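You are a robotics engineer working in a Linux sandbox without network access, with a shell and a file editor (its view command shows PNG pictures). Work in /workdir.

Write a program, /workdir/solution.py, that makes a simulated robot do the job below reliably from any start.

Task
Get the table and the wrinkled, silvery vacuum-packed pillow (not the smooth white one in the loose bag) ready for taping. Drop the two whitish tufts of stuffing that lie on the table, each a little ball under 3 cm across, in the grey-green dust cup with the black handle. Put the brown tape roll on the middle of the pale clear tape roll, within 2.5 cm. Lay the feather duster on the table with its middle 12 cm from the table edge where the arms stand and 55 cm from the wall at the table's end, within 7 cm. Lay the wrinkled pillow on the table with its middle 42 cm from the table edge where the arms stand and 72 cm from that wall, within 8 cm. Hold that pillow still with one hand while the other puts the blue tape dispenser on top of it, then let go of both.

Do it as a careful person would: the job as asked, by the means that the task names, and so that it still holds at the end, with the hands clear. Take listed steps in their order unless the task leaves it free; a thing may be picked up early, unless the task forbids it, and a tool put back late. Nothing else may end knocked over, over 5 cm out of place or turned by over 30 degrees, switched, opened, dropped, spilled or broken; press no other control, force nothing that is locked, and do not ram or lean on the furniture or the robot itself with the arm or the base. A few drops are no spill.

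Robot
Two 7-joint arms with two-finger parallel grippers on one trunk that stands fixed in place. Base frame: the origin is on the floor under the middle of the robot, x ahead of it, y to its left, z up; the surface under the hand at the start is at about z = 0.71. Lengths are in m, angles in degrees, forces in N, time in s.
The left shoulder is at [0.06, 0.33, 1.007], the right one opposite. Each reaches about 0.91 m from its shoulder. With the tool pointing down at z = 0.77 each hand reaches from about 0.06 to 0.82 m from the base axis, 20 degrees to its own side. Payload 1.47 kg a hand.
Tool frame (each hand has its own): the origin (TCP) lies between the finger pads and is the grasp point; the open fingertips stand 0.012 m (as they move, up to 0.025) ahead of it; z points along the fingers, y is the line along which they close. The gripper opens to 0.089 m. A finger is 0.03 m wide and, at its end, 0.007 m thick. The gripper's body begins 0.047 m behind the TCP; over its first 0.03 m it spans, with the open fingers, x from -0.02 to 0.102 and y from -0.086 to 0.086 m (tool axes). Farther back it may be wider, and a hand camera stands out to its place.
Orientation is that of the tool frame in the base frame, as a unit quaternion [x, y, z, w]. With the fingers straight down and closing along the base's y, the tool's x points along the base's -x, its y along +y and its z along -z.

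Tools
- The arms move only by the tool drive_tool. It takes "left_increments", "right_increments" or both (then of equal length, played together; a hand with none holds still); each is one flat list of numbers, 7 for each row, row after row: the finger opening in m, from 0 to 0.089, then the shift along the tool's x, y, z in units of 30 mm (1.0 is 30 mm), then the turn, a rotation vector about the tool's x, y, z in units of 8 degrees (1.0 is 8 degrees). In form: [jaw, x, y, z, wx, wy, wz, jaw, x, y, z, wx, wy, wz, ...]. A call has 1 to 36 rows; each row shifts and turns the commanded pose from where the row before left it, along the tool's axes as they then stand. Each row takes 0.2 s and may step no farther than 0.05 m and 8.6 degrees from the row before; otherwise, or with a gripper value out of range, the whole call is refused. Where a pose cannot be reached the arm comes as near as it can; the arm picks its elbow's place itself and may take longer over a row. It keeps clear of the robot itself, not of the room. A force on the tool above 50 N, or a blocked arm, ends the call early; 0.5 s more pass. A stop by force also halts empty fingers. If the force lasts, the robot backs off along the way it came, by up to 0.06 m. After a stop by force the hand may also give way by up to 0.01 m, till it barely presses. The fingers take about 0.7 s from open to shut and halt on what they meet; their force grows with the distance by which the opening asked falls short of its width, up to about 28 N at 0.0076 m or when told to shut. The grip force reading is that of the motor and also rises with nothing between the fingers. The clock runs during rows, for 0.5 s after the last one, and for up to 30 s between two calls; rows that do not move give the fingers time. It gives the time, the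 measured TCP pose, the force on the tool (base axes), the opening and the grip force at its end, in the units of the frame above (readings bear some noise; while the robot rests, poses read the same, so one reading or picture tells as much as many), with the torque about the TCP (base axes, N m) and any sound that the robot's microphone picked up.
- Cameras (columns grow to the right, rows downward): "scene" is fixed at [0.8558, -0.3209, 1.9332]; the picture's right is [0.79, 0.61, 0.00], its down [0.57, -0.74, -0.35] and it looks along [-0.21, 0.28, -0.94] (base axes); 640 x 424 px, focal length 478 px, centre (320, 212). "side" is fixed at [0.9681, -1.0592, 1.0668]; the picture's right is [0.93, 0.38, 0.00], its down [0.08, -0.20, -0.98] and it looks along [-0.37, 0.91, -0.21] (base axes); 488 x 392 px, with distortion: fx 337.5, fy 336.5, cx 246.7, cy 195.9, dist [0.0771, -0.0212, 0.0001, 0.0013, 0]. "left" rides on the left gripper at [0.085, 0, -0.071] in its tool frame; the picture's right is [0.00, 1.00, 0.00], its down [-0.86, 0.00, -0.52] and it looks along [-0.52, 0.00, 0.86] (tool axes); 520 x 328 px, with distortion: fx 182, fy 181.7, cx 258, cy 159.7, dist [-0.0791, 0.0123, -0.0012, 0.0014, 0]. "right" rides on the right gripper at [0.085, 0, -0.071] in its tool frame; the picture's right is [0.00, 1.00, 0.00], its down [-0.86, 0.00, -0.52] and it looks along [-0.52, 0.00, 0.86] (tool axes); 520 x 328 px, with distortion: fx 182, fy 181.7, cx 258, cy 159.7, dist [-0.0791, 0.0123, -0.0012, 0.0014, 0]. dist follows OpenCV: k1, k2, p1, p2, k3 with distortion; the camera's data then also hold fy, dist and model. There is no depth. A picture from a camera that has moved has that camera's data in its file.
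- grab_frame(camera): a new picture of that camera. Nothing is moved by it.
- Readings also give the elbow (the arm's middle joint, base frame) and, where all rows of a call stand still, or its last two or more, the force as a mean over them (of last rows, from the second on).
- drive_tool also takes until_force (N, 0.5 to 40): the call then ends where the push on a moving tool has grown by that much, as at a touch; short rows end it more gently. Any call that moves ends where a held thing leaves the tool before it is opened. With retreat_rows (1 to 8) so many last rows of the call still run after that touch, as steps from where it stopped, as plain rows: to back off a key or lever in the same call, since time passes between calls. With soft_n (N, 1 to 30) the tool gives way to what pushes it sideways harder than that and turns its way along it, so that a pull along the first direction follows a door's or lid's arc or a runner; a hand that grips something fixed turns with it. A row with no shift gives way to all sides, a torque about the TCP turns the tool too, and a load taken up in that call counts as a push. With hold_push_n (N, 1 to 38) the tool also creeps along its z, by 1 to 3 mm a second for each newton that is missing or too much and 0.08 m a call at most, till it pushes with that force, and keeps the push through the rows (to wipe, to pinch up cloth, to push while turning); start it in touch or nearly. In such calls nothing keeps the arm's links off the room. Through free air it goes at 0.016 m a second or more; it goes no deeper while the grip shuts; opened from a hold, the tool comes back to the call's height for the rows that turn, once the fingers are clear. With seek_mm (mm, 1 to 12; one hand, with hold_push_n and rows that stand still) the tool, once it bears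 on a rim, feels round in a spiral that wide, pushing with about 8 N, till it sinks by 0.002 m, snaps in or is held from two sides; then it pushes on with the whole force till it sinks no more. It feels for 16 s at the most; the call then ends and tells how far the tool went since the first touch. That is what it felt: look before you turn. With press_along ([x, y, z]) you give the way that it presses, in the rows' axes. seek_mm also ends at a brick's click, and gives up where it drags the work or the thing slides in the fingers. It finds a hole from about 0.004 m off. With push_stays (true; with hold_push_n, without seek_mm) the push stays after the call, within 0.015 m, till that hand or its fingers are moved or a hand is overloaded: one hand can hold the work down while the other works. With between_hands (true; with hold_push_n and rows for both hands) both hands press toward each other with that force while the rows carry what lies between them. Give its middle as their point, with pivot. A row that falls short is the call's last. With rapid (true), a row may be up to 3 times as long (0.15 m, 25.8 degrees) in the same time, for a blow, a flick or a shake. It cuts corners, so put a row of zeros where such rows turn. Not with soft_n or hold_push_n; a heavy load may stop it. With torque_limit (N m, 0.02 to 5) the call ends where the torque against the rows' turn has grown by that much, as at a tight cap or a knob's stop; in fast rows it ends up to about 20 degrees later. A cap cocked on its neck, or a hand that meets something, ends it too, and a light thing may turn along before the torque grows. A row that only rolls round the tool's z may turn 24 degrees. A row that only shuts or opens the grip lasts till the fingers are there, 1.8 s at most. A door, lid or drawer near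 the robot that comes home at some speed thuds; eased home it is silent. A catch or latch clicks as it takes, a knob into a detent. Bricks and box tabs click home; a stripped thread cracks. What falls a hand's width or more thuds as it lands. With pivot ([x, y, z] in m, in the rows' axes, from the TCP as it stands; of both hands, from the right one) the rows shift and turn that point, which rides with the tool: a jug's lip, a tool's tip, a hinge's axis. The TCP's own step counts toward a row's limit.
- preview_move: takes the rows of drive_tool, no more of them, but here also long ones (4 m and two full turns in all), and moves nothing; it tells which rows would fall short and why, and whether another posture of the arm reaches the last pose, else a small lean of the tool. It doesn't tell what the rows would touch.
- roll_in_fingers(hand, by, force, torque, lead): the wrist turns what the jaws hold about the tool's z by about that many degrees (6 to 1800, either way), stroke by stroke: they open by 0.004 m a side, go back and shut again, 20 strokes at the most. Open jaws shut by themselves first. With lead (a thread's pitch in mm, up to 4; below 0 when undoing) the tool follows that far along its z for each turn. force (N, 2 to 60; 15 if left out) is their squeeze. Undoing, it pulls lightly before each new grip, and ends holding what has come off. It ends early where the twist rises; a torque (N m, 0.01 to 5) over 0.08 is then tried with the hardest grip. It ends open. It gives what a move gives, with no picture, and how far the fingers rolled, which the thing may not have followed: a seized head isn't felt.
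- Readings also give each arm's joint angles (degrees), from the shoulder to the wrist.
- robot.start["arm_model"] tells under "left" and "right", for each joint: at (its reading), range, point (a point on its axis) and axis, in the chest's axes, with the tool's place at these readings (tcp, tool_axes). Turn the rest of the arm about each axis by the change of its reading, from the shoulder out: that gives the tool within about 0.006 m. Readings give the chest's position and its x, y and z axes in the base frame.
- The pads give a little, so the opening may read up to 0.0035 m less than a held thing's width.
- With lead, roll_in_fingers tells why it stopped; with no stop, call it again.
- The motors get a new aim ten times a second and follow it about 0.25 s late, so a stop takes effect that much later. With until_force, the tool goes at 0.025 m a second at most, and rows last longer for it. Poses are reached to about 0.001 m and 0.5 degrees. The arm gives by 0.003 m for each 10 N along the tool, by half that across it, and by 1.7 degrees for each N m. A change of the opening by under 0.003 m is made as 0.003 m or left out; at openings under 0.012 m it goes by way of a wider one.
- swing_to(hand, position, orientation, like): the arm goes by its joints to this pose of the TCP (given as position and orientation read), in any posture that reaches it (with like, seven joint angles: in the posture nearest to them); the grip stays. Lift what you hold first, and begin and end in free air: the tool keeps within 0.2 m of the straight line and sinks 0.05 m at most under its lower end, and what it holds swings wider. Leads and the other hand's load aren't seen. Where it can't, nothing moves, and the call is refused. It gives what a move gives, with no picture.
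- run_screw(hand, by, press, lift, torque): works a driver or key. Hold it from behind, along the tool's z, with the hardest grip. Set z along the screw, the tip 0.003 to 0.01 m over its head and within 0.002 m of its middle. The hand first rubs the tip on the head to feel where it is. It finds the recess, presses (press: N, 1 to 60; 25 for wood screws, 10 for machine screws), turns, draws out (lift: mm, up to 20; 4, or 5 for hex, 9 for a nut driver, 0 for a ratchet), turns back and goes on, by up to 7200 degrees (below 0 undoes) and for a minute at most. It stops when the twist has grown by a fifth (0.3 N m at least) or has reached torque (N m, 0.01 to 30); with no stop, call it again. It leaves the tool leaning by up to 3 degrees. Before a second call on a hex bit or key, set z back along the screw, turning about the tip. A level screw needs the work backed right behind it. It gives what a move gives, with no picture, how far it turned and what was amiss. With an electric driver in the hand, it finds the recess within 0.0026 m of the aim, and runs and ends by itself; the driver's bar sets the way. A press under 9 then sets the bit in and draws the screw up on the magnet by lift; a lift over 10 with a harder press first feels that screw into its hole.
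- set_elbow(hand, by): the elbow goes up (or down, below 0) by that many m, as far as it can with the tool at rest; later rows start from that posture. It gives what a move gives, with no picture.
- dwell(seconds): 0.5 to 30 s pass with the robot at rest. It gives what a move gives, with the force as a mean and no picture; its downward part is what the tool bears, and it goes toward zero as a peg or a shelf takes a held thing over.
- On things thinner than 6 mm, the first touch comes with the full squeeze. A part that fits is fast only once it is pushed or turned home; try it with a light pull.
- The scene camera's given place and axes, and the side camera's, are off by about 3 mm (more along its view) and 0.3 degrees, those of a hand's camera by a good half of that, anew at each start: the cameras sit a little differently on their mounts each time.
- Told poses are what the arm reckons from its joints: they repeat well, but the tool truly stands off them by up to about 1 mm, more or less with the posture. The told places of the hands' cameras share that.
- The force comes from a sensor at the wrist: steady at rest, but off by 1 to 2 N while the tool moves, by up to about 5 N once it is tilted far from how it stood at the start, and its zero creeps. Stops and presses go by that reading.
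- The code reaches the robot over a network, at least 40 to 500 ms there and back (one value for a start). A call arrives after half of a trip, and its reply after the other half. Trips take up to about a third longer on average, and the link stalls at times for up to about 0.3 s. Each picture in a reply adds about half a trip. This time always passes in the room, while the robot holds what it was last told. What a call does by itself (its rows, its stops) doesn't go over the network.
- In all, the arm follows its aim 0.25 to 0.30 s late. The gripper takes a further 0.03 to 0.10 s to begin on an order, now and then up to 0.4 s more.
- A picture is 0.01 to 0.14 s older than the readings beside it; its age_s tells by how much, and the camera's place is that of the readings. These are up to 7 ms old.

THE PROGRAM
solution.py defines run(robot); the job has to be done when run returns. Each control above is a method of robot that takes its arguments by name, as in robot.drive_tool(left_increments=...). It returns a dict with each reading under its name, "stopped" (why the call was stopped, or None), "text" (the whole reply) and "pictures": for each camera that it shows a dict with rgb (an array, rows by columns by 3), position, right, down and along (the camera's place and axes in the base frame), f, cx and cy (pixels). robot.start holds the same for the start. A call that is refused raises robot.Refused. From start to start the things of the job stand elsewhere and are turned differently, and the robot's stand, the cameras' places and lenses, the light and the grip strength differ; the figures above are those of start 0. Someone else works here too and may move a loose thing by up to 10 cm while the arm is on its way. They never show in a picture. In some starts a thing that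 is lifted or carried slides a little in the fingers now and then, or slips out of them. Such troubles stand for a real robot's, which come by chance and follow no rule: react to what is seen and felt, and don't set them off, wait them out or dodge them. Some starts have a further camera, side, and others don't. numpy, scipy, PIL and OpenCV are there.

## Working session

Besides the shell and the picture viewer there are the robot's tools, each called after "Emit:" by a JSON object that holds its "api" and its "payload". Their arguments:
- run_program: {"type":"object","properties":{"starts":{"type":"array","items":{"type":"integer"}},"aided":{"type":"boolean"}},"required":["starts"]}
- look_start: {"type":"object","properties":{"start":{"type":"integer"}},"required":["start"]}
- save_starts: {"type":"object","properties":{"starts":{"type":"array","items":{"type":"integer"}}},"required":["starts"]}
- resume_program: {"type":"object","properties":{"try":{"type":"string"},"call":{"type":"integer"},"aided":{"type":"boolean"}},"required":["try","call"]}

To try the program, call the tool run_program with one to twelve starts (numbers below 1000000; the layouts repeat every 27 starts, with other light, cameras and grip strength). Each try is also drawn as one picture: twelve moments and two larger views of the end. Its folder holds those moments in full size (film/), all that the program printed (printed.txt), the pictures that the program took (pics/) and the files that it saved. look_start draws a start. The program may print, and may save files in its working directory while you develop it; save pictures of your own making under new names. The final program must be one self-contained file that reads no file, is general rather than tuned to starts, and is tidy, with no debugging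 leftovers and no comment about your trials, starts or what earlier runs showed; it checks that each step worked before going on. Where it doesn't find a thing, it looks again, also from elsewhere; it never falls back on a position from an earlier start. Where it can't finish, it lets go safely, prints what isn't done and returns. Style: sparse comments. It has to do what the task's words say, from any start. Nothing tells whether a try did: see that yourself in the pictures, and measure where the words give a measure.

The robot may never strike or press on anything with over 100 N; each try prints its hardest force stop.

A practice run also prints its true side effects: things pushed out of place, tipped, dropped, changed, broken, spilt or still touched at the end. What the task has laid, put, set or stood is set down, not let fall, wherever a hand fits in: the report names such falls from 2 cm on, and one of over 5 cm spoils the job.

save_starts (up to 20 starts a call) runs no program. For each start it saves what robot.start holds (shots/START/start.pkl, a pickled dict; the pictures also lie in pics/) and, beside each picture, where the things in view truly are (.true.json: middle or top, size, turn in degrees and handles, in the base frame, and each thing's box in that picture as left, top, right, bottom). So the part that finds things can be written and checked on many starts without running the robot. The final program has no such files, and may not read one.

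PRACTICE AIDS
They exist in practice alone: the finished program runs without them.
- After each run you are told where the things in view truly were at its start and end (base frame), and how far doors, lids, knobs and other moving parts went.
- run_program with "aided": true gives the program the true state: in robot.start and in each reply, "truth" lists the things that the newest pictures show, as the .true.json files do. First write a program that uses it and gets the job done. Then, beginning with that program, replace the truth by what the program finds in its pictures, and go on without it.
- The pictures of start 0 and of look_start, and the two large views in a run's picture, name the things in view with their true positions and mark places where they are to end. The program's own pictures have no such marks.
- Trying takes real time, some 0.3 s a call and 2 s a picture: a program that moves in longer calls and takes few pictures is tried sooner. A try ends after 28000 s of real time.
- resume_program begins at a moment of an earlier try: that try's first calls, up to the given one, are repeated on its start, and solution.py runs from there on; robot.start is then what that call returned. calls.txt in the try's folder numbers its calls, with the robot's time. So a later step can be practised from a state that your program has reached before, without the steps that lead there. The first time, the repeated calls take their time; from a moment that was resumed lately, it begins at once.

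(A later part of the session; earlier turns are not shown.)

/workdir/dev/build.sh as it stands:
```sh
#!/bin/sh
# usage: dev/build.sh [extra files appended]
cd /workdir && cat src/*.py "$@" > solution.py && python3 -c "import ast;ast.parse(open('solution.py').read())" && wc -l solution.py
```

```bash
cd /workdir && cat src/80_steps.py; cat dev/trace.py; cat dev/dig.sh
```

```text
class Job(Worker):
    """The steps of the task, each with a check that it has worked."""

    def __init__(self, robot):
        super().__init__(robot)
        self.tufts_left, self.searches, self.missed = 2, 0, []

    def spot_tuft(self, hand, place):
        """The tuft at a place, or else a likely spot that it may have been moved to."""
        view = self.look(hand)
        self.update(view)
        view = view.without(self.room.things.values())
        spots = [spot for spot in find_tufts([view], self.room.table, place - 0.14, place + 0.14, 5)
                 if spot.score > TUFT.least and distance(spot.place, place) < LEEWAY + 0.02
                 and sum(distance(spot.place, miss) < 0.01 for miss in self.missed) < 2]
        return max(spots, key=lambda spot: spot.score + 0.3 * (distance(spot.place, place) < 0.02), default=None)

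    def pick_tuft(self, hand, tuft):
        """Takes a close look at a likely spot and picks the tuft up if there is one."""
        hand.jaw = TUFT.jaw
        self.room.fresh.clear()
        for _ in range(5):
            pose = self.room.choose(self.use(hand), grips(tuft), TUFT.jaw, self.grip_obstacles(tuft))[1]
            if pose is None:
                return False
            # Seen from right above, a tuft is clear of the lamps' reflections.
            lean = max(pose[4], 0)
            self.hover(hand, np.r_[pose[:4], lean], 0.09, 0.07 - lean / 700)
            seen = self.spot_tuft(hand, tuft.place)
            if not seen:
                return False
            self.room.tufts = [other for other in self.room.tufts if distance(other.place, seen.place) > 0.02]
            pose[:2] += seen.place - tuft.place
            if seen.matches(tuft) and not self.check_around(hand_body(pose, TUFT.jaw), hand):
                try:
                    self.take(hand, seen, pose)
                    return True
                except Missed:
                    self.missed.append(seen.place)
            tuft = seen
        return False

    def drop_tuft(self, hand):
        for _ in range(5):
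            cup = self.known(CUP)
            # The open half of the cup is split by its handle.
            options = [(abs(turn) / 3000 + abs(lean) / 1000,
                        [*cup.point((u, -0.047)), TABLE + 0.116, cup.yaw + side + turn, lean])
                       for u in (-0.04, 0.04) for side in (0, 180) for turn in (0, -20, 20) for lean in (0, -8, 8)]
            pose = self.room.choose(self.use(hand), options, 0.03, self.room.obstacles(CUP, TUFT))[1]
            if pose is None:
                raise Failed("the dust cup's opening is out of reach")
            self.hover(hand, pose, 0.08)
            seen = self.observe(hand, CUP)
            if not seen:
                self.room.doubt(CUP)
            elif seen.matches(cup):
                self.descend(hand, Load(cup, pose).pose(seen.place, seen.yaw, 0), 0.004)
                hand.rest()
                hand.load = None
                for _ in range(3):
                    hand.set_jaw(0.032)
                    if hand.set_jaw(0.0) < TUFT.grip[0]:
                        self.tufts_left -= 1
                        break
                return hand.move(raised(hand.pose, 0.08), step=0.015)
        raise Failed("the dust cup could not be placed in the picture")

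    def drop_tufts(self):
        hand = self.use(self.right)
        if not self.room.tufts:
            shift, self.searches = 0.04 * (self.searches % 3), self.searches + 1
            spots = [(x + shift, y + shift) for k, x in enumerate((0.26, 0.46, 0.66))
                     for y in (-0.56, -0.36, -0.16, 0.04)[::(-1) ** k]]
            self.note_tufts([self.look_over(hand, spot, 0.92).without(self.room.things.values()) for spot in spots])
        while self.tufts_left and self.room.tufts:
            if self.pick_tuft(hand, self.room.tufts.pop(0)):
                self.drop_tuft(hand)
        self.room.tufts = []

    def rolls_stacked(self):
        brown = self.known(BROWN)
        return brown.base > 0.02 and distance(brown.place, self.known(PALE).place) < 0.015

    def stack_rolls(self):
        hand = self.left
        self.known(PALE)
        self.pick(hand, BROWN)
        for standoff in (0.05, 0.05, 0.1, 0.1, 0.14):
            pale, load = self.room.things[PALE], hand.load
            turn = load.turn + hand.pose[3]
            options = [(abs(by) / 12000, load.pose(pale.place, turn + by, PALE.top)) for by in range(-180, 180, 15)]
            pose = self.room.choose(hand, options, BROWN.jaw, self.room.obstacles(PALE), load)[1]
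            if pose is None:
                raise Failed("there is no room over the pale roll")
            self.hover(hand, pose, 0.025, standoff)
            seen = self.observe(hand, PALE)
            if seen and seen.matches(pale):
                pose = hand.load.pose(seen.place, pose[3] + hand.load.turn, PALE.top)
                self.hover(hand, pose, 0.025)
                self.put(hand, pose)
                return self.room.doubt(BROWN)
        self.room.doubt(PALE)
        raise Failed("the pale roll was not seen")

    def pillow_track(self, obstacles, reach):
        """The best place for the pillow near its goal, the room on its way there, and the discs that it sweeps."""
        pillow, goal = self.room.things[PILLOW], self.room.table.spot(*PILLOW_GOAL)
        rated = []
        for shift in offsets(reach, 0.01):
            stages = [Thing(PILLOW, place, pillow.yaw) for place in np.linspace(pillow.place, goal + shift, 6)[1:]]
            room = min(clearance(hanging(stage), obstacles) for stage in stages)
            rated.append((np.hypot(*shift) + 3 * max(0.025 - room, 0), room, stages))
        _, room, stages = min(rated, key=lambda entry: entry[0])
        return stages[-1].place, room, np.concatenate([stage.discs() for stage in stages])

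    def duster_places(self, reach):
        """Ways (cost, duster) to lie near its goal, wholly on the table and clear of the pillow's place."""
        table = self.room.table
        pillow = self.pillow_track(self.room.obstacles(PILLOW, DUSTER, DISPENSER), 0.05)[2] if PILLOW in self.room.things else np.zeros((0, 4))
        for shift, yaw in itertools.product(offsets(reach, 0.0125), range(0, 360, 10)):
            duster = Thing(DUSTER, table.spot(*DUSTER_GOAL) + shift, yaw)
            discs = hanging(duster)
            if (table.from_edge(discs) - discs[:, 2]).min() > 0.005 and clearance(discs, pillow) > 0.02:
                yield np.hypot(*shift) + abs(heading(yaw) @ table.outward) / 100, duster

    def duster_pose(self, load, reach):
        options = [(cost, load.pose(duster.place, duster.yaw, 0)) for cost, duster in self.duster_places(reach)]
        return self.room.choose(self.left, options, DUSTER.jaw, self.room.obstacles(DUSTER), load)

    def clear_the_way(self):
        """Moves the dispenser aside if it stands where the duster or the pillow has to go."""
        things, hand = self.room.things, self.left
        if DISPENSER not in things or PILLOW not in things or things[DISPENSER].base > 0.02:
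            return
        blocked = self.pillow_track(things[DISPENSER].discs(), 0.021)[1] < 0.02
        if DUSTER in things and not self.lies_right(DUSTER):
            load = Load(things[DUSTER], self.grip_pose(hand, things[DUSTER]))
            blocked = blocked or self.duster_pose(load, 0.029)[0] < 0.027
        if blocked:
            places = sorted(self.duster_places(0.026), key=lambda place: place[0])
            keep_out = np.concatenate([self.pillow_track(self.room.obstacles(PILLOW, DUSTER, DISPENSER), 0.05)[2],
                                       *(duster.discs() + [0, 0, 0.02, 0] for _, duster in places[:4])])
            self.pick(hand, DISPENSER)
            self.set_aside(hand, keep_out)

    def lies_right(self, shape):
        goal, within = {DUSTER: (DUSTER_GOAL, 0.058), PILLOW: (PILLOW_GOAL, 0.062)}[shape]
        thing = self.known(shape)
        return thing.base < 0.02 and distance(thing.place, self.room.table.spot(*goal)) < within

    def lay_duster(self):
        hand = self.left
        self.room.fresh.clear()
        self.check_around(np.array([[*self.room.table.spot(*DUSTER_GOAL), 0.25, TABLE]]))
        self.clear_the_way()
        self.pick(hand, DUSTER)
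        for _ in range(3):
            pose = self.duster_pose(hand.load, 0.051)[1]
            if pose is None:
                break
            self.hover(hand, pose, 0.09)
            self.observe(hand)
            if clearance(hand_body(pose, DUSTER.jaw, hand.load), self.room.obstacles()) > 0.003:
                self.put(hand, pose)
                return self.room.doubt(DUSTER)
        raise Failed("there is no room for the feather duster")

    def pressing_pose(self, hands, spots, jaw):
        """The first of the hands that reaches one of the spots (cost, place) on the pillow, and its pose there."""
        for hand in hands:
            options = [(cost + lean / 1500 + abs(turn) / 6000,
                        [*spot, tool_height(0.036 + fingertip(jaw), lean), hand.linkage.azimuth(spot) + turn, lean])
                       for cost, spot in spots for turn in (0, -20, 20) for lean in (0, 12, 24, 30, 36, 42)]
            pose = self.room.choose(hand, options, jaw, self.room.obstacles(PILLOW), hover=0.05)[1]
            if pose is not None:
                return hand, pose
        raise Failed("the wrinkled pillow is out of reach")

    def press_pillow(self, hand, pose, jaw, force):
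        """Comes down on the pillow and presses on it; returns the force reading in free air."""
        self.use(hand).jaw = jaw
        self.hover(hand, pose, 0.05)
        self.descend(hand, raised(pose, 0.025), 0.008)
        hand.rest()
        free, hand.pressing = hand.upward_force, True
        if not hand.land(pose[2] - 0.025, 2):
            raise Failed("the fingers did not meet the pillow")
        hand.press(free + force)
        return free

    def lay_pillow(self):
        for _ in range(3):
            self.room.fresh.clear()
            pillow = self.known(PILLOW)
            if distance(pillow.place, self.room.table.spot(*PILLOW_GOAL)) > 0.03:
                self.check_around(self.pillow_track(np.zeros((0, 4)), 0)[2] - [0, 0, 0, PILLOW.top])
            self.clear_the_way()
            riders = [DISPENSER] if self.known(DISPENSER).base > 0.02 else []
            place = self.pillow_track(self.room.obstacles(PILLOW, *riders), 0.05)[0]
            pull = place - pillow.place
            if np.linalg.norm(pull) < 0.02 and self.lies_right(PILLOW):
                return
            # Drawn by a point ahead of its middle, the pillow follows without turning.
            spots = [(abs(ahead - 0.04) / 3, pillow.place + ahead * heading(bearing(pull)))
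                     for ahead in (0.02, 0.04, 0.06, 0.075)]
            hand, pose = self.pressing_pose(self.hands, spots, 0.08)
            self.press_pillow(hand, pose, 0.08, 5)
            lean = min(pose[4], 12)
            change = [*pull, tool_height(0, lean) - tool_height(0, pose[4]), 0, lean - pose[4]]
            hand.drive(between(hand.pose, hand.pose + change, 0.012))
            pillow.place = place
            self.room.doubt(PILLOW, *riders)
            hand.move(raised(hand.pose, 0.08), step=0.02)
            hand.pressing = False

    def pillow_loaded(self):
        dispenser, pillow = self.known(DISPENSER), self.known(PILLOW)
        along, across = np.abs(turned(dispenser.place - pillow.place, -pillow.yaw))
        return dispenser.base > 0.02 and along < 0.17 and across < 0.07

    def load_pillow(self):
        holder, hand = self.right, self.left
        if not self.lies_right(PILLOW):
            return self.lay_pillow()
        pillow = self.known(PILLOW)
        spots = [(abs(u + 0.16), pillow.point((u, 0))) for u in (-0.15, -0.16, -0.17)]
        free = self.press_pillow(*self.pressing_pose([holder], spots, 0.04), 0.04, 8.5)
        holder.set_jaw(0.0)
        self.pick(hand, DISPENSER)
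        self.observe(hand)
        if not (holder.pressing and holder.press(free + 4)):
            raise Failed("the pillow is not held")
        options = [(abs(by) / 12000 + np.hypot(u - 0.03, v),
                    hand.load.pose(pillow.point((u, v)), hand.pose[3] + hand.load.turn + by, 0.061))
                   for by in range(-180, 180, 15) for u in (0.03, 0.06) for v in (0, 0.02)]
        obstacles = np.r_[self.room.obstacles(PILLOW), self.pressing_hands()]
        pose = self.room.choose(hand, options, DISPENSER.jaw, obstacles, hand.load)[1]
        if pose is None:
            raise Failed("there is no room over the pillow")
        self.hover(hand, pose, 0.028)
        self.put(hand, pose)
        self.park(holder)
        self.room.doubt(DISPENSER)

    def attempt(self, step, done, tries):
        """Repeats a step until its check passes; False if it never does."""
        for left in reversed(range(tries + 1)):
            try:
                if done():
                    return True
                if left:
                    step()
            except self.troubles as trouble:
                print(f"Trouble: {trouble}")
                self.recover(trouble)
        return False

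    def work(self):
        """Does all steps, looks everything over once more, and returns what is not done."""
        steps = {"both tufts in the dust cup": (self.drop_tufts, lambda: not self.tufts_left),
                 "the brown roll on the pale roll": (self.stack_rolls, self.rolls_stacked),
                 "the feather duster in its place": (self.lay_duster, lambda: self.lies_right(DUSTER)),
                 "the wrinkled pillow in its place": (self.lay_pillow, lambda: self.lies_right(PILLOW)),
                 "the tape dispenser on the pillow": (self.load_pillow, self.pillow_loaded)}
        for step, done in steps.values():
            self.attempt(step, done, 5)
        self.room.doubt(BROWN, DUSTER, PILLOW, DISPENSER)
        undone = [name for name, (step, done) in steps.items() if not self.attempt(step, done, 2)]
        self.recover(None)
        return undone


def run(robot):
    job = Job(robot)
    for _ in range(3):
        try:
            job.survey()
            break
        except job.troubles as trouble:
            print(f"Trouble: {trouble}")
    for name in job.work() if job.room else ["the whole job"]:
        print(f"Not done: {name}")


# ---- dev tracing ----
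import json as _json, time as _time, traceback as _tb
_L = open('log.txt', 'w'); _S = {'depth': 0, 'R': None, 'truth': {}, 'n': 0, 'shots': []}
def _f(x):
    if isinstance(x, Thing):
        s = f"<{x.shape.name.split()[-1] if x.shape not in (BROWN, PALE) else x.shape.name.split()[0]} {x.place[0]:.3f},{x.place[1]:.3f} y{x.yaw:.0f} b{x.base:.3f} s{x.score:.2f}"
        T = _S['truth'].get(x.shape)
        if T:
            t = min(T, key=lambda t: distance(t['centre'], x.place))
            s += f" e{distance(t['centre'], x.place) * 1000:.0f}"
        return s + '>'
    if isinstance(x, Shape): return x.name
    if isinstance(x, Hand): return x.side[0].upper()
    if isinstance(x, np.ndarray) and x.size < 8: return '[' + ' '.join(f'{v:.3f}' if abs(v) < 2 else f'{v:.0f}' for v in x.ravel()) + ']'
    if isinstance(x, (list, tuple)) and len(x) < 9: return '(' + ' '.join(map(_f, x)) + ')'
    if isinstance(x, (float, np.floating)): return f'{x:.3f}'
    if isinstance(x, (int, bool, str, type(None), np.bool_, Exception)): return str(x)
    return '.'
def _log(s):
    _L.write(f"{_S['R']['time']:6.1f} #{_S['n']} " + ' ' * _S['depth'] + s + '\n'); _L.flush()
def _wrap(cls, name, enter=False):
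    fn = getattr(cls, name)
    def w(self, *a, **k):
        args = ' '.join(map(_f, ([self] if cls is Hand else []) + list(a)))
        if enter: _log(f'> {name} {args}')
        _S['depth'] += 1
        try: r = fn(self, *a, **k)
        except Exception as e:
            _S['depth'] -= 1; _log(f'! {name} {args}: {type(e).__name__} {e}'); raise
        _S['depth'] -= 1
        extra = f' z{self.pose[2]:.4f} F{self.upward_force:.1f} w{self.width:.4f}' if cls is Hand else ''
        if name == 'observe' and a[0].load: extra = ' held ' + _f(a[0].load.thing(a[0].pose))
        if not enter or r is not None: _log(f'{name} {"" if enter else args} -> {_f(r)}{extra}')
        return r
    w.__name__ = name
    setattr(cls, name, w)
for _n in 'sink land set_jaw press'.split(): _wrap(Hand, _n)
for _n in 'observe locate locate_pillow check_around'.split(): _wrap(Worker, _n)
for _n in 'pick take put set_aside recover let_go sweep'.split(): _wrap(Worker, _n, True)
for _n in 'spot_tuft'.split(): _wrap(Job, _n)
for _n in 'drop_tufts pick_tuft drop_tuft stack_rolls lay_duster lay_pillow load_pillow press_pillow'.split(): _wrap(Job, _n, True)
def _truth(T):
    g = lambda n: [t for t in T if t['name'] == n and 'moves' not in t]
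    for sh, n in [(CUP, 'dust cup'), (BROWN, 'packing tape roll'), (PALE, 'packing tape roll'), (DISPENSER, 'tape dispenser'), (DUSTER, 'feather duster'), (PILLOW, 'vacuum-packed pillow'), (TUFT, 'stuffing tuft')]:
        _S['truth'][sh] = g(n)
class _Proxy:
    def __init__(self, robot): self._r = robot; self.start = robot.start; self.Refused = robot.Refused
    def __getattr__(self, name):
        fn = getattr(self._r, name)
        def call(**k):
            try: r = fn(**k)
            except self.Refused as e:
                _log(f'REFUSED {name} {e}'); raise
            finally: _S['n'] += 1
            if name == 'grab_frame':
                if r.get('truth'): _truth(r['truth'])
                _S['shots'].append({'n': _S['n'], 'cam': k['camera'], 'truth': r.get('truth'), **{q: v for q, v in _S['R'].items() if q.startswith(('left_', 'right_'))}})
            elif r.get('stopped') and not ('until_force' in k and 'as much as' in r['stopped']): _log(f'STOP {name} {r["stopped"][:150]}')
            if r.get('sound') or 'hear' in r.get('text', '') or 'thud' in r.get('text', ''): _log('SOUND ' + str(r.get('sound') or [l for l in r['text'].split('\n') if 'hear' in l or 'thud' in l]))
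            return r
        return call
_init, _survey, _run = Worker.__init__, Worker.survey, run
def _init2(self, robot):
    _init(self, robot); _S['R'] = self.left.readings; _S['job'] = self
def _survey2(self):
    _survey(self)
    _S['truth'] = {}; _truth([t for s in _S['shots'] for t in s['truth'] or []])
    _log('survey ' + ' '.join(map(_f, self.room.things.values())) + ' goals ' + _f(self.room.table.spot(.12, .55)) + _f(self.room.table.spot(.42, .72)))
    _log('tufts ' + _f(self.room.tufts))
Worker.__init__, Worker.survey = _init2, _survey2
def run(robot):
    t0 = _time.process_time()
    try: _run(_Proxy(robot))
    except Exception:
        _log(_tb.format_exc()); raise
    finally:
        _log(f'cpu {_time.process_time() - t0:.0f}')
        _json.dump({'truth': robot.start.get('truth'), 'shots': _S['shots']}, open('log.json', 'w'))
#!/bin/sh
# anomalies in the logs of a run number
for d in /workdir/runs/$1*; do echo "== $(basename $d) $(tail -1 $d/log.txt | cut -c1-30)"; grep -E "STOP|REFUSED|! |recover|sweep|let_go|SOUND|-> False$|Traceback|Error|press .*False|(spot_tuft|observe . [a-z]).*-> None" $d/log.txt | cut -c1-${2:-150}; done
```

```bash
cd /workdir && dev/build.sh dev/trace.py && (timeout 560 python3 dev/sim.py 0 14 > /tmp/sim_a.txt 2>&1 & timeout 560 python3 dev/sim.py 14 27 > /tmp/sim_b.txt 2>&1; wait); cat /tmp/sim_a.txt /tmp/sim_b.txt | cut -c1-200; head -c 600 solution.py | head -3; tail -3 solution.py
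```

```text
1651 solution.py
elbow 0.166 swings 31.0 looks 40.0 {'tuft': array([0.174, 0.174]), 'roll': array([0.085, 0.091]), 'dispenser': array([0.121, 0.127]), 'duster': array([0.121, 0.148])}
elbow 0.161 swings 37.0 looks 41.0 {'tuft': array([0.174, 0.174]), 'roll': array([0.085, 0.091]), 'duster': array([0.121, 0.121]), 'dispenser': array([0.121, 0.124])}
"""Readies the packing table: tufts into the cup, roll on roll, duster and pillow laid, dispenser on the pillow."""
import copy
import functools
    finally:
        _log(f'cpu {_time.process_time() - t0:.0f}')
        _json.dump({'truth': robot.start.get('truth'), 'shots': _S['shots']}, open('log.json', 'w'))
```

Emit:
{"api": "run_program", "payload": {"starts": [57,66,43,45,52,58]}}

```text
start 57: the program ran to its end; ended at 598 s after 311 calls; force stops 0; side effects: none; picture: runs/028_start57/film.png
truly, at the start (base frame, m): stuffing tuft middle [0.278, -0.195, 0.715], turned 171.0 degrees; dust cup middle [0.397, -0.374, 0.771], turned 97.0 degrees; stuffing tuft middle [0.622, -0.466, 0.715], turned 19.0 degrees; packing tape roll middle [0.559, 0.509, 0.734], turned 30.0 degrees; packing tape roll middle [0.346, 0.502, 0.734], turned -56.0 degrees; feather duster middle [0.93, 0.486, 0.727], turned -170.0 degrees; packing table back strip top [0.315, -0.15, 0.71], turned 90.0 degrees; vacuum-packed pillow middle [0.82, 0.041, 0.74]; packing table middle [0.64, -0.107, 0.355], turned 90.0 degrees; tape dispenser middle [0.323, 0.337, 0.74], turned -131.0 degrees; tape brake middle [0.319, 0.389, 0.74], turned to -0.0 degrees (shut 0.0, open 2.0); packing tape roll middle [0.297, 0.357, 0.74], turned to 0.0 degrees (shut 0.0, open 360.0); shipping label middle [0.5, 0.24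, 0.71], turned -98.0 degrees
truly, at the end (base frame, m): stuffing tuft middle [0.445, -0.424, 0.719], turned -15.0 degrees; dust cup middle [0.397, -0.374, 0.771], turned 97.0 degrees; stuffing tuft middle [0.419, -0.436, 0.721], turned 16.0 degrees; packing tape roll middle [0.347, 0.502, 0.782], turned 30.0 degrees; packing tape roll middle [0.346, 0.502, 0.734], turned -56.0 degrees; feather duster middle [0.3, 0.137, 0.727], turned 73.0 degrees; packing table back strip top [0.315, -0.15, 0.71], turned 90.0 degrees; vacuum-packed pillow middle [0.592, -0.019, 0.74]; packing table middle [0.64, -0.107, 0.355], turned 90.0 degrees; tape dispenser middle [0.59, 0.004, 0.802], turned -158.0 degrees; shipping label middle [0.5, 0.24, 0.71], turned -98.0 degrees; packing tape roll middle [0.576, 0.033, 0.803], turned to -0.5 degrees (shut 0.0, open 360.0); tape brake middle [0.611, 0.052, 0.804], turned to -0.0 degrees (shut 0.0, open 2.0)
truly, parts that move: tape brake turns from 0 (shut) to 2 (open) degrees: -0 at the start, -0 to -0 on the way, -0 at the end; packing tape roll turns from 0 (shut) to 360 (open) degrees: 0 at the start, 0 to 0 on the way, 0 at the end; packing tape roll turns from 0 (shut) to 360 (open) degrees: -0.6 at the start, -0.6 to -0.6 on the way, -0.6 at the end; packing tape roll turns from 0 (shut) to 360 (open) degrees: -0.7 at the start, -0.7 to -0.7 on the way, -0.7 at the end; packing tape roll turns from 0 (shut) to 360 (open) degrees: -0.2 at the start, -0.2 to -0.2 on the way, -0.2 at the end; packing tape roll turns from 0 (shut) to 360 (open) degrees: -0.2 at the start, -0.2 to -0.2 on the way, -0.2 at the end; packing tape roll turns from 0 (shut) to 360 (open) degrees: -0.2 at the start, -0.2 to -0.2 on the way, -0.2 at the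 end; packing tape roll turns from 0 (shut) to 360 (open) degrees: -0.2 at the start, -0.2 to -0.2 on the way, -0.2 at the end

start 66: the program ran to its end; ended at 638 s after 342 calls; force stops 0; side effects: none; picture: runs/028_start66/film.png
truly, at the start (base frame, m): stuffing tuft middle [0.504, -0.148, 0.715], turned -113.0 degrees; dust cup middle [0.401, -0.383, 0.771], turned 67.0 degrees; stuffing tuft middle [0.425, -0.143, 0.715], turned -150.0 degrees; packing tape roll middle [0.534, 0.525, 0.734], turned 22.0 degrees; packing tape roll middle [0.295, 0.554, 0.734], turned -37.0 degrees; feather duster middle [0.93, 0.486, 0.727], turned -170.0 degrees; packing table back strip top [0.315, -0.15, 0.71], turned 90.0 degrees; vacuum-packed pillow middle [0.82, 0.041, 0.74]; packing table middle [0.64, -0.107, 0.355], turned 90.0 degrees; tape dispenser middle [0.344, 0.387, 0.74], turned -48.0 degrees; packing tape roll middle [0.321, 0.364, 0.74], turned to 0.0 degrees (shut 0.0, open 360.0); tape brake middle [0.292, 0.39, 0.74], turned to -0.0 degrees (shut 0.0, open 2.0); shipping label middle [0.5, 0.24, 0.71], turned -98.0 degrees
truly, at the end (base frame, m): stuffing tuft middle [0.484, -0.376, 0.719], turned -102.0 degrees; dust cup middle [0.401, -0.383, 0.771], turned 67.0 degrees; stuffing tuft middle [0.464, -0.373, 0.72], turned -23.0 degrees; packing tape roll middle [0.297, 0.554, 0.782], turned 17.0 degrees; packing tape roll middle [0.295, 0.554, 0.734], turned -37.0 degrees; feather duster middle [0.308, 0.164, 0.727], turned -101.0 degrees; packing table back strip top [0.315, -0.15, 0.71], turned 90.0 degrees; vacuum-packed pillow middle [0.607, -0.026, 0.74]; packing table middle [0.64, -0.107, 0.355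], turned 90.0 degrees; tape dispenser middle [0.603, 0.004, 0.803], turned -155.0 degrees; shipping label middle [0.5, 0.24, 0.71], turned -98.0 degrees; packing tape roll middle [0.587, 0.032, 0.802], turned to 1.4 degrees (shut 0.0, open 360.0); tape brake middle [0.621, 0.053, 0.804], turned to -0.0 degrees (shut 0.0, open 2.0)
truly, parts that move: packing tape roll turns from 0 (shut) to 360 (open) degrees: 0 at the start, 0 to 0 on the way, 0 at the end; tape brake turns from 0 (shut) to 2 (open) degrees: -0 at the start, -0 to -0 on the way, -0 at the end; packing tape roll turns from 0 (shut) to 360 (open) degrees: 0.9 at the start, 0.9 to 0.9 on the way, 0.9 at the end; packing tape roll turns from 0 (shut) to 360 (open) degrees: 0.9 at the start, 0.9 to 0.9 on the way, 0.9 at the end; packing tape roll turns from 0 (shut) to 360 (open) degrees: 1 at the start, 1 to 1 on the way, 1 at the end; packing tape roll turns from 0 (shut) to 360 (open) degrees: 1 at the start, 1 to 1 on the way, 1 at the end; packing tape roll turns from 0 (shut) to 360 (open) degrees: 1 at the start, 1 to 1 on the way, 1 at the end; packing tape roll turns from 0 (shut) to 360 (open) degrees: 1 at the start, 1 to 1 on the way, 1 at the end
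Trouble: there is no room for the feather duster

start 43: the program ran to its end; ended at 509 s after 289 calls; force stops 0; side effects: none; picture: runs/028_start43/film.png
truly, at the start (base frame, m): stuffing tuft middle [0.408, -0.137, 0.715], turned 51.0 degrees; dust cup middle [0.307, -0.355, 0.771], turned 4.0 degrees; stuffing tuft middle [0.311, -0.198, 0.715], turned 5.0 degrees; packing tape roll middle [0.496, 0.631, 0.734], turned 34.0 degrees; packing tape roll middle [0.291, 0.474, 0.734], turned 34.0 degrees; feather duster middle [0.93, 0.486, 0.727], turned -170.0 degrees; packing table back strip top [0.315, -0.15, 0.71], turned 90.0 degrees; vacuum-packed pillow middle [0.82, 0.041, 0.74]; packing table middle [0.64, -0.107, 0.355], turned 90.0 degrees; tape dispenser middle [0.613, 0.411, 0.74], turned -154.0 degrees; shipping label middle [0.5, 0.24, 0.71], turned -98.0 degrees
truly, at the end (base frame, m): stuffing tuft middle [0.351, -0.423, 0.719], turned -47.0 degrees; dust cup middle [0.307, -0.355, 0.771], turned 4.0 degrees; stuffing tuft middle [0.358, -0.41, 0.722], turned 33.0 degrees; packing tape roll middle [0.291, 0.474, 0.782], turned 62.0 degrees; packing tape roll middle [0.291, 0.474, 0.734], turned 34.0 degrees; feather duster middle [0.3, 0.146, 0.727], turned 72.0 degrees; packing table back strip top [0.315, -0.15, 0.71], turned 90.0 degrees; vacuum-packed pillow middle [0.592, -0.024, 0.74]; packing table middle [0.64, -0.107, 0.355], turned 90.0 degrees; tape dispenser middle [0.592, 0.005, 0.803], turned -153.0 degrees; shipping label middle [0.5, 0.24, 0.71], turned -98.0 degrees; packing tape roll middle [0.575, 0.033, 0.802], turned to -0.0 degrees (shut 0.0, open 360.0); tape brake middle [0.608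, 0.054, 0.804], turned to -0.0 degrees (shut 0.0, open 2.0)
truly, parts that move: packing tape roll turns from 0 (shut) to 360 (open) degrees: 0 at the start, 0 to 0 on the way, 0 at the end; tape brake turns from 0 (shut) to 2 (open) degrees: -0 at the start, -0 to -0 on the way, -0 at the end; packing tape roll turns from 0 (shut) to 360 (open) degrees: -0.1 at the start, -0.1 to -0.1 on the way, -0.1 at the end; packing tape roll turns from 0 (shut) to 360 (open) degrees: -0.1 at the start, -0.1 to -0.1 on the way, -0.1 at the end; packing tape roll turns from 0 (shut) to 360 (open) degrees: -0.1 at the start, -0.1 to -0.1 on the way, -0.1 at the end; packing tape roll turns from 0 (shut) to 360 (open) degrees: -0 at the start, -0 to -0 on the way, -0 at the end; packing tape roll turns from 0 (shut) to 360 (open) degrees: -0 at the start, -0 to -0 on the way, -0 at the end; packing tape roll turns from 0 (shut) to 360 (open) degrees: -0 at the start, -0 to -0 on the way, -0 at the end

start 45: the program ran to its end; ended at 553 s after 303 calls; force stops 0; side effects: none; picture: runs/028_start45/film.png
truly, at the start (base frame, m): stuffing tuft middle [0.424, -0.284, 0.715], turned 94.0 degrees; dust cup middle [0.414, -0.492, 0.771], turned 45.0 degrees; stuffing tuft middle [0.497, -0.139, 0.715], turned 176.0 degrees; packing tape roll middle [0.466, 0.49, 0.734], turned 162.0 degrees; packing tape roll middle [0.296, 0.428, 0.734], turned 101.0 degrees; feather duster middle [0.93, 0.386, 0.727], turned -170.0 degrees; packing table back strip top [0.315, -0.25, 0.71], turned 90.0 degrees; vacuum-packed pillow middle [0.82, -0.059, 0.74]; packing table middle [0.64, -0.207, 0.355], turned 90.0 degrees; tape dispenser middle [0.311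, 0.131, 0.74], turned 97.0 degrees; packing tape roll middle [0.343, 0.137, 0.74], turned to 0.0 degrees (shut 0.0, open 360.0); tape brake middle [0.352, 0.099, 0.74], turned to -0.0 degrees (shut 0.0, open 2.0)
truly, at the end (base frame, m): stuffing tuft middle [0.457, -0.498, 0.719], turned 125.0 degrees; dust cup middle [0.414, -0.492, 0.771], turned 45.0 degrees; stuffing tuft middle [0.48, -0.509, 0.72], turned -50.0 degrees; packing tape roll middle [0.293, 0.428, 0.782], turned 176.0 degrees; packing tape roll middle [0.296, 0.428, 0.734], turned 101.0 degrees; feather duster middle [0.3, 0.034, 0.727], turned 70.0 degrees; packing table back strip top [0.315, -0.25, 0.71], turned 90.0 degrees; vacuum-packed pillow middle [0.601, -0.121, 0.74]; packing table middle [0.64, -0.207, 0.355], turned 90.0 degrees; tape dispenser middle [0.606, -0.1, 0.802], turned 103.0 degrees; shipping label middle [0.5, 0.14, 0.71], turned -98.0 degrees; tape brake middle [0.65, -0.128, 0.801], turned to -0.0 degrees (shut 0.0, open 2.0)
truly, parts that move: packing tape roll turns from 0 (shut) to 360 (open) degrees: 0 at the start, 0 to 0 on the way, 0 at the end; tape brake turns from 0 (shut) to 2 (open) degrees: -0 at the start, -0 to -0 on the way, -0 at the end; packing tape roll turns from 0 (shut) to 360 (open) degrees: 1.1 at the start, 1.1 to 1.1 on the way, 1.1 at the end; packing tape roll turns from 0 (shut) to 360 (open) degrees: 1.1 at the start, 1.1 to 1.1 on the way, 1.1 at the end; packing tape roll turns from 0 (shut) to 360 (open) degrees: 5.6 at the start, 5.6 to 5.6 on the way, 5.6 at the end; packing tape roll turns from 0 (shut) to 360 (open) degrees: 5.7 at the start, 5.7 to 5.7 on the way, 5.7 at the end; packing tape roll turns from 0 (shut) to 360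 (open) degrees: 5.7 at the start, 5.7 to 5.7 on the way, 5.7 at the end; packing tape roll turns from 0 (shut) to 360 (open) degrees: 5.7 at the start, 5.7 to 5.7 on the way, 5.7 at the end

start 52: the program ran to its end; ended at 460 s after 293 calls; force stops 0; side effects: none; picture: runs/028_start52/film.png
truly, at the start (base frame, m): stuffing tuft middle [0.298, -0.156, 0.715], turned 180.0 degrees; dust cup middle [0.377, -0.324, 0.771], turned 62.0 degrees; stuffing tuft middle [0.618, -0.315, 0.715], turned -118.0 degrees; packing tape roll middle [0.62, 0.417, 0.734], turned 11.0 degrees; packing tape roll middle [0.299, 0.559, 0.734], turned 159.0 degrees; feather duster middle [0.93, 0.486, 0.727], turned -170.0 degrees; packing table back strip top [0.315, -0.15, 0.71], turned 90.0 degrees; vacuum-packed pillow middle [0.82, 0.041, 0.74]; packing table middle [0.64, -0.107, 0.355], turned 90.0 degrees; tape dispenser middle [0.328, 0.379, 0.74], turned -105.0 degrees; packing tape roll middle [0.296, 0.385, 0.74], turned to 0.0 degrees (shut 0.0, open 360.0); tape brake middle [0.302, 0.424, 0.74], turned to -0.0 degrees (shut 0.0, open 2.0); shipping label middle [0.5, 0.24, 0.71], turned -98.0 degrees
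truly, at the end (base frame, m): stuffing tuft middle [0.436, -0.293, 0.721], turned -157.0 degrees; dust cup middle [0.377, -0.324, 0.771], turned 62.0 degrees; stuffing tuft middle [0.447, -0.322, 0.719], turned -69.0 degrees; packing tape roll middle [0.301, 0.562, 0.782], turned -32.0 degrees; packing tape roll middle [0.299, 0.559, 0.734], turned 159.0 degrees; feather duster middle [0.332, 0.159, 0.727], turned -119.0 degrees; packing table back strip top [0.315, -0.15, 0.71], turned 90.0 degrees; vacuum-packed pillow middle [0.593, -0.019, 0.74]; packing table middle [0.64, -0.107, 0.355], turned 90.0 degrees; tape dispenser middle [0.594, 0.006, 0.803], turned 168.0 degrees; shipping label middle [0.5, 0.24, 0.71], turned -98.0 degrees; packing tape roll middle [0.599, 0.038, 0.803], turned to -0.5 degrees (shut 0.0, open 360.0)
truly, parts that move: packing tape roll turns from 0 (shut) to 360 (open) degrees: 0 at the start, 0 to 0 on the way, 0 at the end; tape brake turns from 0 (shut) to 2 (open) degrees: -0 at the start, -0 to -0 on the way, -0 at the end; packing tape roll turns from 0 (shut) to 360 (open) degrees: -0.7 at the start, -0.7 to -0.7 on the way, -0.7 at the end; packing tape roll turns from 0 (shut) to 360 (open) degrees: -0.7 at the start, -0.7 to -0.7 on the way, -0.7 at the end; packing tape roll turns from 0 (shut) to 360 (open) degrees: -0.5 at the start, -0.5 to -0.5 on the way, -0.5 at the end; packing tape roll turns from 0 (shut) to 360 (open) degrees: -0.6 at the start, -0.6 to -0.6 on the way, -0.6 at the end; packing tape roll turns from 0 (shut) to 360 (open) degrees: -0.6 at the start, -0.6 to -0.6 on the way, -0.6 at the end; packing tape roll turns from 0 (shut) to 360 (open) degrees: -0.6 at the start, -0.6 to -0.6 on the way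, -0.6 at the end

start 58: the program ran to its end; ended at 434 s after 270 calls; force stops 0; side effects: none; picture: runs/028_start58/film.png
truly, at the start (base frame, m): stuffing tuft middle [0.279, -0.262, 0.715], turned -18.0 degrees; dust cup middle [0.38, -0.439, 0.771], turned 111.0 degrees; stuffing tuft middle [0.585, -0.429, 0.715], turned -25.0 degrees; packing tape roll middle [0.499, 0.323, 0.734], turned 180.0 degrees; packing tape roll middle [0.29, 0.376, 0.734], turned 147.0 degrees; feather duster middle [0.93, 0.386, 0.727], turned -170.0 degrees; packing table back strip top [0.315, -0.25, 0.71], turned 90.0 degrees; vacuum-packed pillow middle [0.82, -0.059, 0.74]; packing table middle [0.64, -0.207, 0.355], turned 90.0 degrees; tape dispenser middle [0.653, 0.363, 0.74], turned -6.0 degrees; shipping label middle [0.5, 0.14, 0.71], turned -98.0 degrees
truly, at the end (base frame, m): dust cup middle [0.38, -0.439, 0.771], turned 111.0 degrees; stuffing tuft middle [0.442, -0.474, 0.72], turned -64.0 degrees; packing tape roll middle [0.286, 0.373, 0.782], turned -106.0 degrees; packing tape roll middle [0.29, 0.376, 0.734], turned 147.0 degrees; feather duster middle [0.303, 0.046, 0.727], turned 81.0 degrees; packing table back strip top [0.315, -0.25, 0.71], turned 90.0 degrees; vacuum-packed pillow middle [0.603, -0.119, 0.74]; packing table middle [0.64, -0.207, 0.355], turned 90.0 degrees; tape dispenser middle [0.6, -0.094, 0.802], turned -161.0 degrees; shipping label middle [0.5, 0.14, 0.71], turned -98.0 degrees
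truly, parts that move: tape brake turns from 0 (shut) to 2 (open) degrees: -0 at the start, -0 to -0 on the way, -0 at the end; packing tape roll turns from 0 (shut) to 360 (open) degrees: 0 at the start, 0 to 0 on the way, 0 at the end; packing tape roll turns from 0 (shut) to 360 (open) degrees: 2.3 at the start, 2.3 to 2.3 on the way, 2.3 at the end; packing tape roll turns from 0 (shut) to 360 (open) degrees: 2.3 at the start, 2.3 to 2.3 on the way, 2.3 at the end; packing tape roll turns from 0 (shut) to 360 (open) degrees: 2.3 at the start, 2.3 to 2.3 on the way, 2.3 at the end; packing tape roll turns from 0 (shut) to 360 (open) degrees: 2.2 at the start, 2.2 to 2.2 on the way, 2.2 at the end; packing tape roll turns from 0 (shut) to 360 (open) degrees: 2.3 at the start, 2.3 to 2.3 on the way, 2.3 at the end; packing tape roll turns from 0 (shut) to 360 (open) degrees: 2.3 at the start, 2.3 to 2.3 on the way, 2.3 at the end
```

```bash
cd /workdir && cp solution.py keep/v3_trace.py && dev/dig.sh 028 170; grep -n -E "tuft|set_jaw R" runs/028_start58/log.txt | cut -c1-170 | head -40
```

```text
== 028_start43  509.0 #289 cpu 21
   8.9 #4 > sweep 
  70.8 #52 sweep  -> .
  82.5 #56   check_around . R -> False
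 123.5 #74   check_around . R -> False
 174.3 #97   check_around . L -> False
 213.0 #119   check_around . L -> False
 344.6 #192  STOP drive_tool stopped in row 3 (right hand): the held thing left the tool; the commanded pose is now the measured one
 396.6 #221   check_around . L -> False
 500.8 #285 > recover None
== 028_start45  552.4 #303 cpu 23
   9.4 #4 > sweep 
  74.0 #49 sweep  -> .
  86.9 #52   check_around . R -> False
 124.9 #69   check_around . R -> False
 168.9 #88   check_around . L -> False
 224.2 #124   check_around . L -> False
 262.5 #140   check_around . L -> False
 424.5 #226   check_around . L -> False
 542.0 #298 > recover None
== 028_start52  460.0 #293 cpu 26
   9.4 #4 > sweep 
  56.7 #47 sweep  -> .
  74.1 #53   check_around . R -> False
 111.1 #72   check_around . R -> False
 156.2 #94   check_around . L -> False
 199.9 #123   check_around . L -> False
 349.2 #221   check_around . L -> False
 452.9 #289 > recover None
== 028_start57  597.7 #311 cpu 25
  10.2 #4 > sweep 
  76.0 #49 sweep  -> .
  94.9 #56   check_around . R -> False
 158.6 #85   check_around . R -> False
 207.5 #105   check_around . L -> False
 256.9 #132   check_around . L -> False
 295.6 #148   check_around . L -> False
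 470.4 #241   check_around . L -> False
 589.7 #307 > recover None
== 028_start58  434.4 #270 cpu 22
   9.0 #4 > sweep 
  56.1 #48 sweep  -> .
  66.2 #50   check_around . R -> False
 114.4 #76   check_around . R -> False
 159.2 #98   check_around . L -> False
 200.3 #125   check_around . L -> False
 331.2 #203   check_around . L -> False
 427.4 #267 > recover None
== 028_start66  638.2 #342 cpu 30
   9.4 #4 > sweep 
  72.9 #47 sweep  -> .
  85.3 #49   check_around . R -> False
 127.7 #67   check_around . R -> False
 176.1 #89   check_around . L -> False
 221.6 #117   check_around . L -> False
 265.4 #139   check_around . L -> False
 276.9 #143 ! lay_duster : Failed there is no room for the feather duster
 276.9 #143 > recover there is no room for the feather duster
 370.2 #195   check_around . L -> False
 502.6 #265   check_around . L -> False
 628.7 #338 > recover None
1:   2.0 #1 set_jaw R 0.020 -> 0.020 z1.1127 F0.0 w0.0198
6:  56.1 #48 tufts (<tuft 0.584,-0.431 y0 b0.000 s0.96> <tuft 0.280,-0.269 y0 b0.000 s0.68> <tuft 0.200,0.022 y0 b0.000 s0.50> <tuft 0.519,0.253 y0 b0.000 s0.37> <tuft 0.
7:  56.1 #48 > drop_tufts 
8:  56.1 #48  > pick_tuft R <tuft 0.584,-0.431 y0 b0.000 s0.96>
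9:  66.2 #50   spot_tuft R [0.584 -0.431] -> <tuft 0.584,-0.431 y0 b0.000 s1.04>
11:  66.2 #50   > take R <tuft 0.584,-0.431 y0 b0.000 s1.04> [0.584 -0.431 0.737 15 0.000]
13:  78.9 #54    set_jaw R 0.028 -> 0.028 z0.7370 F0.3 w0.0282
15:  82.2 #56    set_jaw R 0.000 -> 0.007 z0.7344 F0.2 w0.0067
16:  83.4 #57  pick_tuft  -> True
17:  83.4 #57  > drop_tuft R
18:  88.9 #59   observe R dust cup -> <cup 0.380,-0.437 y110 b0.000 s0.93> held <tuft 0.437,-0.460 y-84 b0.172 s1.00>
20:  97.5 #63   set_jaw R 0.032 -> 0.032 z0.8260 F0.2 w0.0320
21:  99.1 #64   set_jaw R 0.000 -> 0.000 z0.8260 F0.4 w0.0000
22: 101.0 #65  > pick_tuft R <tuft 0.280,-0.269 y0 b0.000 s0.68>
23: 106.5 #69   spot_tuft R [0.280 -0.269] -> <tuft 0.277,-0.265 y0 b0.000 s0.84>
25: 114.4 #76   spot_tuft R [0.277 -0.265] -> <tuft 0.278,-0.266 y0 b0.000 s0.92>
27: 114.4 #76   > take R <tuft 0.278,-0.266 y0 b0.000 s0.92> [0.274 -0.267 0.739 15 -10]
29: 125.5 #79    set_jaw R 0.028 -> 0.028 z0.7394 F0.2 w0.0275
31: 128.4 #81    set_jaw R 0.000 -> 0.006 z0.7370 F0.2 w0.0058
32: 129.7 #82  pick_tuft  -> True
33: 129.7 #82  > drop_tuft R
34: 135.2 #84   observe R dust cup -> <cup 0.380,-0.437 y109 b0.000 s0.91> held <tuft 0.439,-0.463 y-84 b0.169 s1.00>
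36: 143.6 #88   set_jaw R 0.032 -> 0.032 z0.8260 F0.1 w0.0320
37: 145.2 #89   set_jaw R 0.000 -> 0.000 z0.8260 F0.1 w0.0000
89: 328.3 #201  set_jaw R 0.000 -> 0.001 z0.7790 F7.7 w0.0013
103: 363.8 #220  set_jaw R 0.020 -> 0.020 z0.7790 F2.9 w0.0198
```

View /workdir/runs/028_start66/film.png

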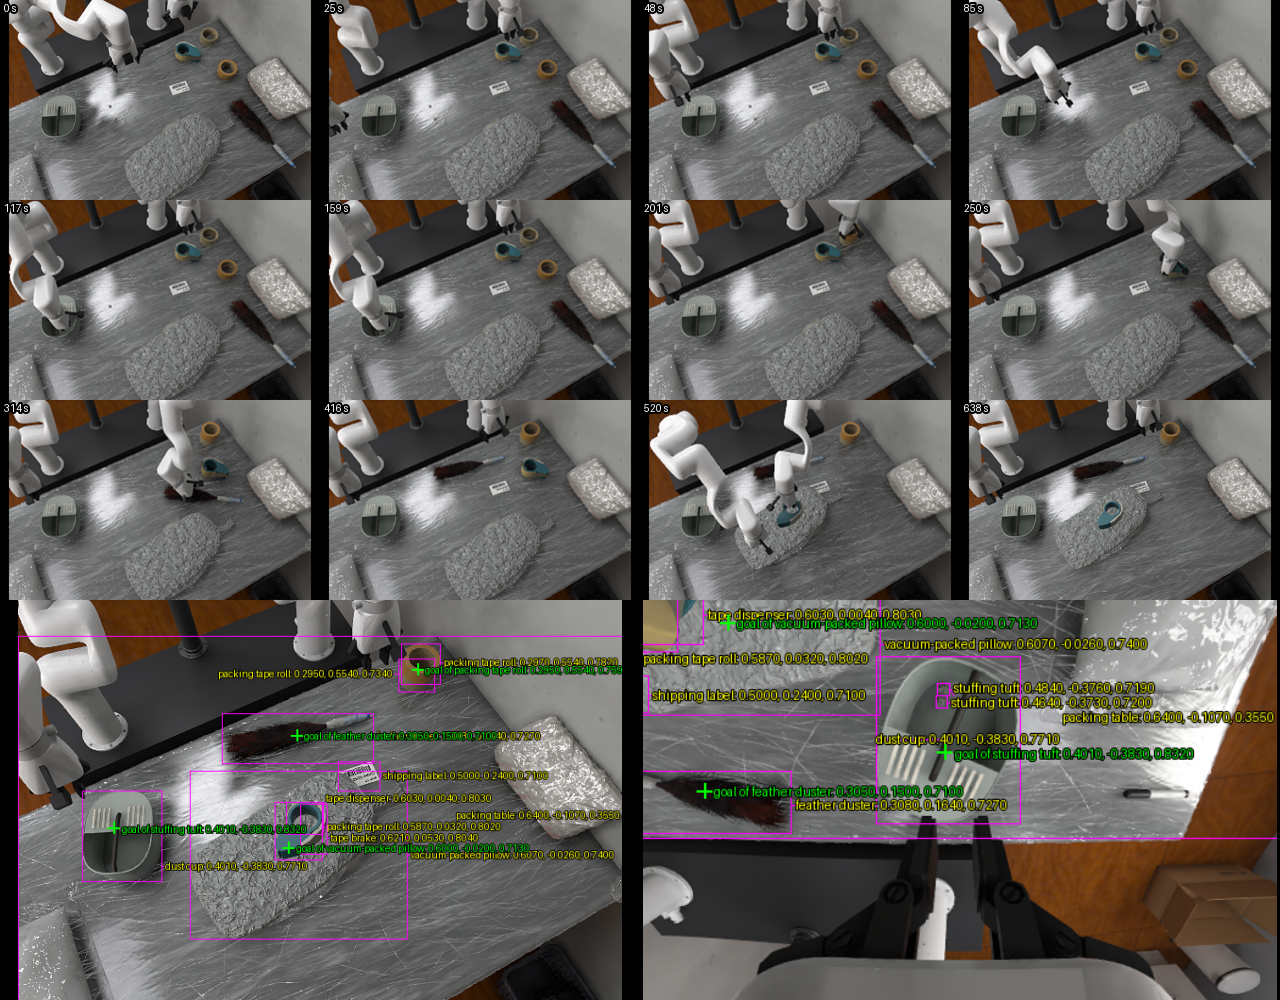

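```bash
cd /workdir && sed -n 5,6p runs/028_start66/log.txt | cut -c1-330; sed -n '/> lay_duster/,/> lay_pillow/p' runs/028_start66/log.txt | cut -c1-190
```

```text
  72.9 #47 survey <cup 0.402,-0.385 y69 b0.000 s0.62> <brown 0.537,0.525 y0 b0.000 s0.94> <dispenser 0.345,0.390 y-47 b0.000 s0.90> <pale 0.298,0.555 y0 b0.000 s0.85> <duster 0.933,0.483 y10 b0.000 s0.94> <pillow 0.829,0.036 y101 b0.000 s0.11> goals [0.304 0.150][0.603 -0.020]
  72.9 #47 tufts (<tuft 0.504,-0.147 y0 b0.000 s1.00> <tuft 0.424,-0.142 y0 b0.000 s0.74> <tuft 0.654,0.144 y0 b0.000 s0.30>)
 213.3 #111 > lay_duster 
 215.2 #113  check_around [0.304 0.150 0.250 0.710] -> True
 215.2 #113  > pick L tape dispenser
 221.6 #117   observe L tape dispenser -> <dispenser 0.344,0.389 y-46 b0.000 s0.95>
 221.6 #117   check_around . L -> False
 221.6 #117   > take L <dispenser 0.344,0.389 y-46 b0.000 s0.95> [0.341 0.331 0.760 29 0.000]
 229.2 #120    sink L 0.760 -> False z0.7600 F-0.1 w0.0378
 231.3 #121    set_jaw L 0.000 -> 0.016 z0.7600 F1.3 w0.0160
 232.8 #122  > set_aside L .
 236.4 #124   observe L -> None held <dispenser 0.506,0.466 y-49 b0.121 s1.00>
 236.4 #124   > put L [0.501 0.411 0.760 29 0.000]
 243.9 #126    sink L 0.780 -> False z0.7800 F-1.7 w0.0160
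 248.2 #128     sink L 0.746 2.500 0.003 -> True z0.7602 F-1.8 w0.0160
 250.9 #130     sink L 0.746 2.500 0.003 -> True z0.7597 F-1.9 w0.0160
 253.6 #132     sink L 0.746 2.500 0.003 -> True z0.7597 F-1.8 w0.0160
 256.4 #134     sink L 0.746 2.500 0.003 -> True z0.7598 F-1.7 w0.0160
 257.9 #135    land L 0.746 2.500 -> True z0.7598 F-1.1 w0.0160
 259.9 #136    set_jaw L 0.038 -> 0.038 z0.7598 F0.2 w0.0378
 262.1 #137  > pick L feather duster
 265.4 #139   observe L feather duster -> <duster 0.932,0.486 y9 b0.000 s1.00>
 265.4 #139   check_around . L -> False
 265.4 #139   > take L <duster 0.932,0.486 y9 b0.000 s1.00> [0.873 0.477 0.744 9 36]
 272.1 #141    sink L 0.744 -> False z0.7444 F-0.5 w0.0851
 275.4 #142    set_jaw L 0.000 -> 0.039 z0.7444 F3.8 w0.0387
 276.9 #143 ! lay_duster : Failed there is no room for the feather duster
 276.9 #143 > recover there is no room for the feather duster
 281.5 #144  > set_aside L
 292.0 #150   observe L -> None held <duster 0.612,0.326 y54 b0.091 s1.00>
 292.0 #150   > put L [0.577 0.277 0.744 54 36]
 298.0 #152    sink L 0.764 -> False z0.7644 F-1.2 w0.0381
 302.1 #154     sink L 0.730 2.500 0.003 -> True z0.7500 F-0.2 w0.0381
 304.8 #156     sink L 0.730 2.500 0.003 -> True z0.7500 F-0.8 w0.0381
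 307.5 #158     sink L 0.730 2.500 0.003 -> True z0.7500 F-0.7 w0.0381
 310.4 #160     sink L 0.730 2.500 0.003 -> True z0.7500 F-0.6 w0.0381
 311.8 #161    land L 0.730 2.500 -> True z0.7500 F-0.6 w0.0381
 314.0 #162    set_jaw L 0.085 -> 0.085 z0.7500 F-0.6 w0.0851
 323.3 #167 > lay_duster 
 334.9 #175  check_around [0.304 0.150 0.250 0.710] -> True
 334.9 #175  > pick L feather duster
 338.6 #177   observe L feather duster -> <duster 0.608,0.321 y56 b0.000 s0.98>
 357.5 #189    locate_pillow  -> <pillow 0.818,0.041 y99 b0.000 s0.12>
 357.5 #189   check_around . L -> True
 370.2 #195   observe L feather duster -> <duster 0.606,0.318 y56 b0.000 s0.98>
 370.2 #195   check_around . L -> False
 370.2 #195   > take L <duster 0.606,0.318 y56 b0.000 s0.98> [0.573 0.269 0.740 56 0.000]
 377.0 #197    sink L 0.740 -> False z0.7400 F0.3 w0.0851
 380.1 #198    set_jaw L 0.000 -> 0.042 z0.7400 F10.3 w0.0419
 386.5 #201  observe L -> None held <duster 0.304,0.150 y80 b0.090 s1.00>
 386.5 #201  > put L [0.294 0.091 0.740 80 0.000]
 394.1 #204   sink L 0.760 -> False z0.7600 F-0.4 w0.0400
 397.9 #206    sink L 0.726 2.500 0.003 -> True z0.7464 F0.3 w0.0400
 399.3 #207   land L 0.726 2.500 -> True z0.7464 F0.4 w0.0400
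 401.4 #208   set_jaw L 0.085 -> 0.085 z0.7464 F0.3 w0.0851
 408.5 #213 locate feather duster -> <duster 0.308,0.160 y79 b0.000 s0.99>
 408.5 #213 > lay_pillow 
```

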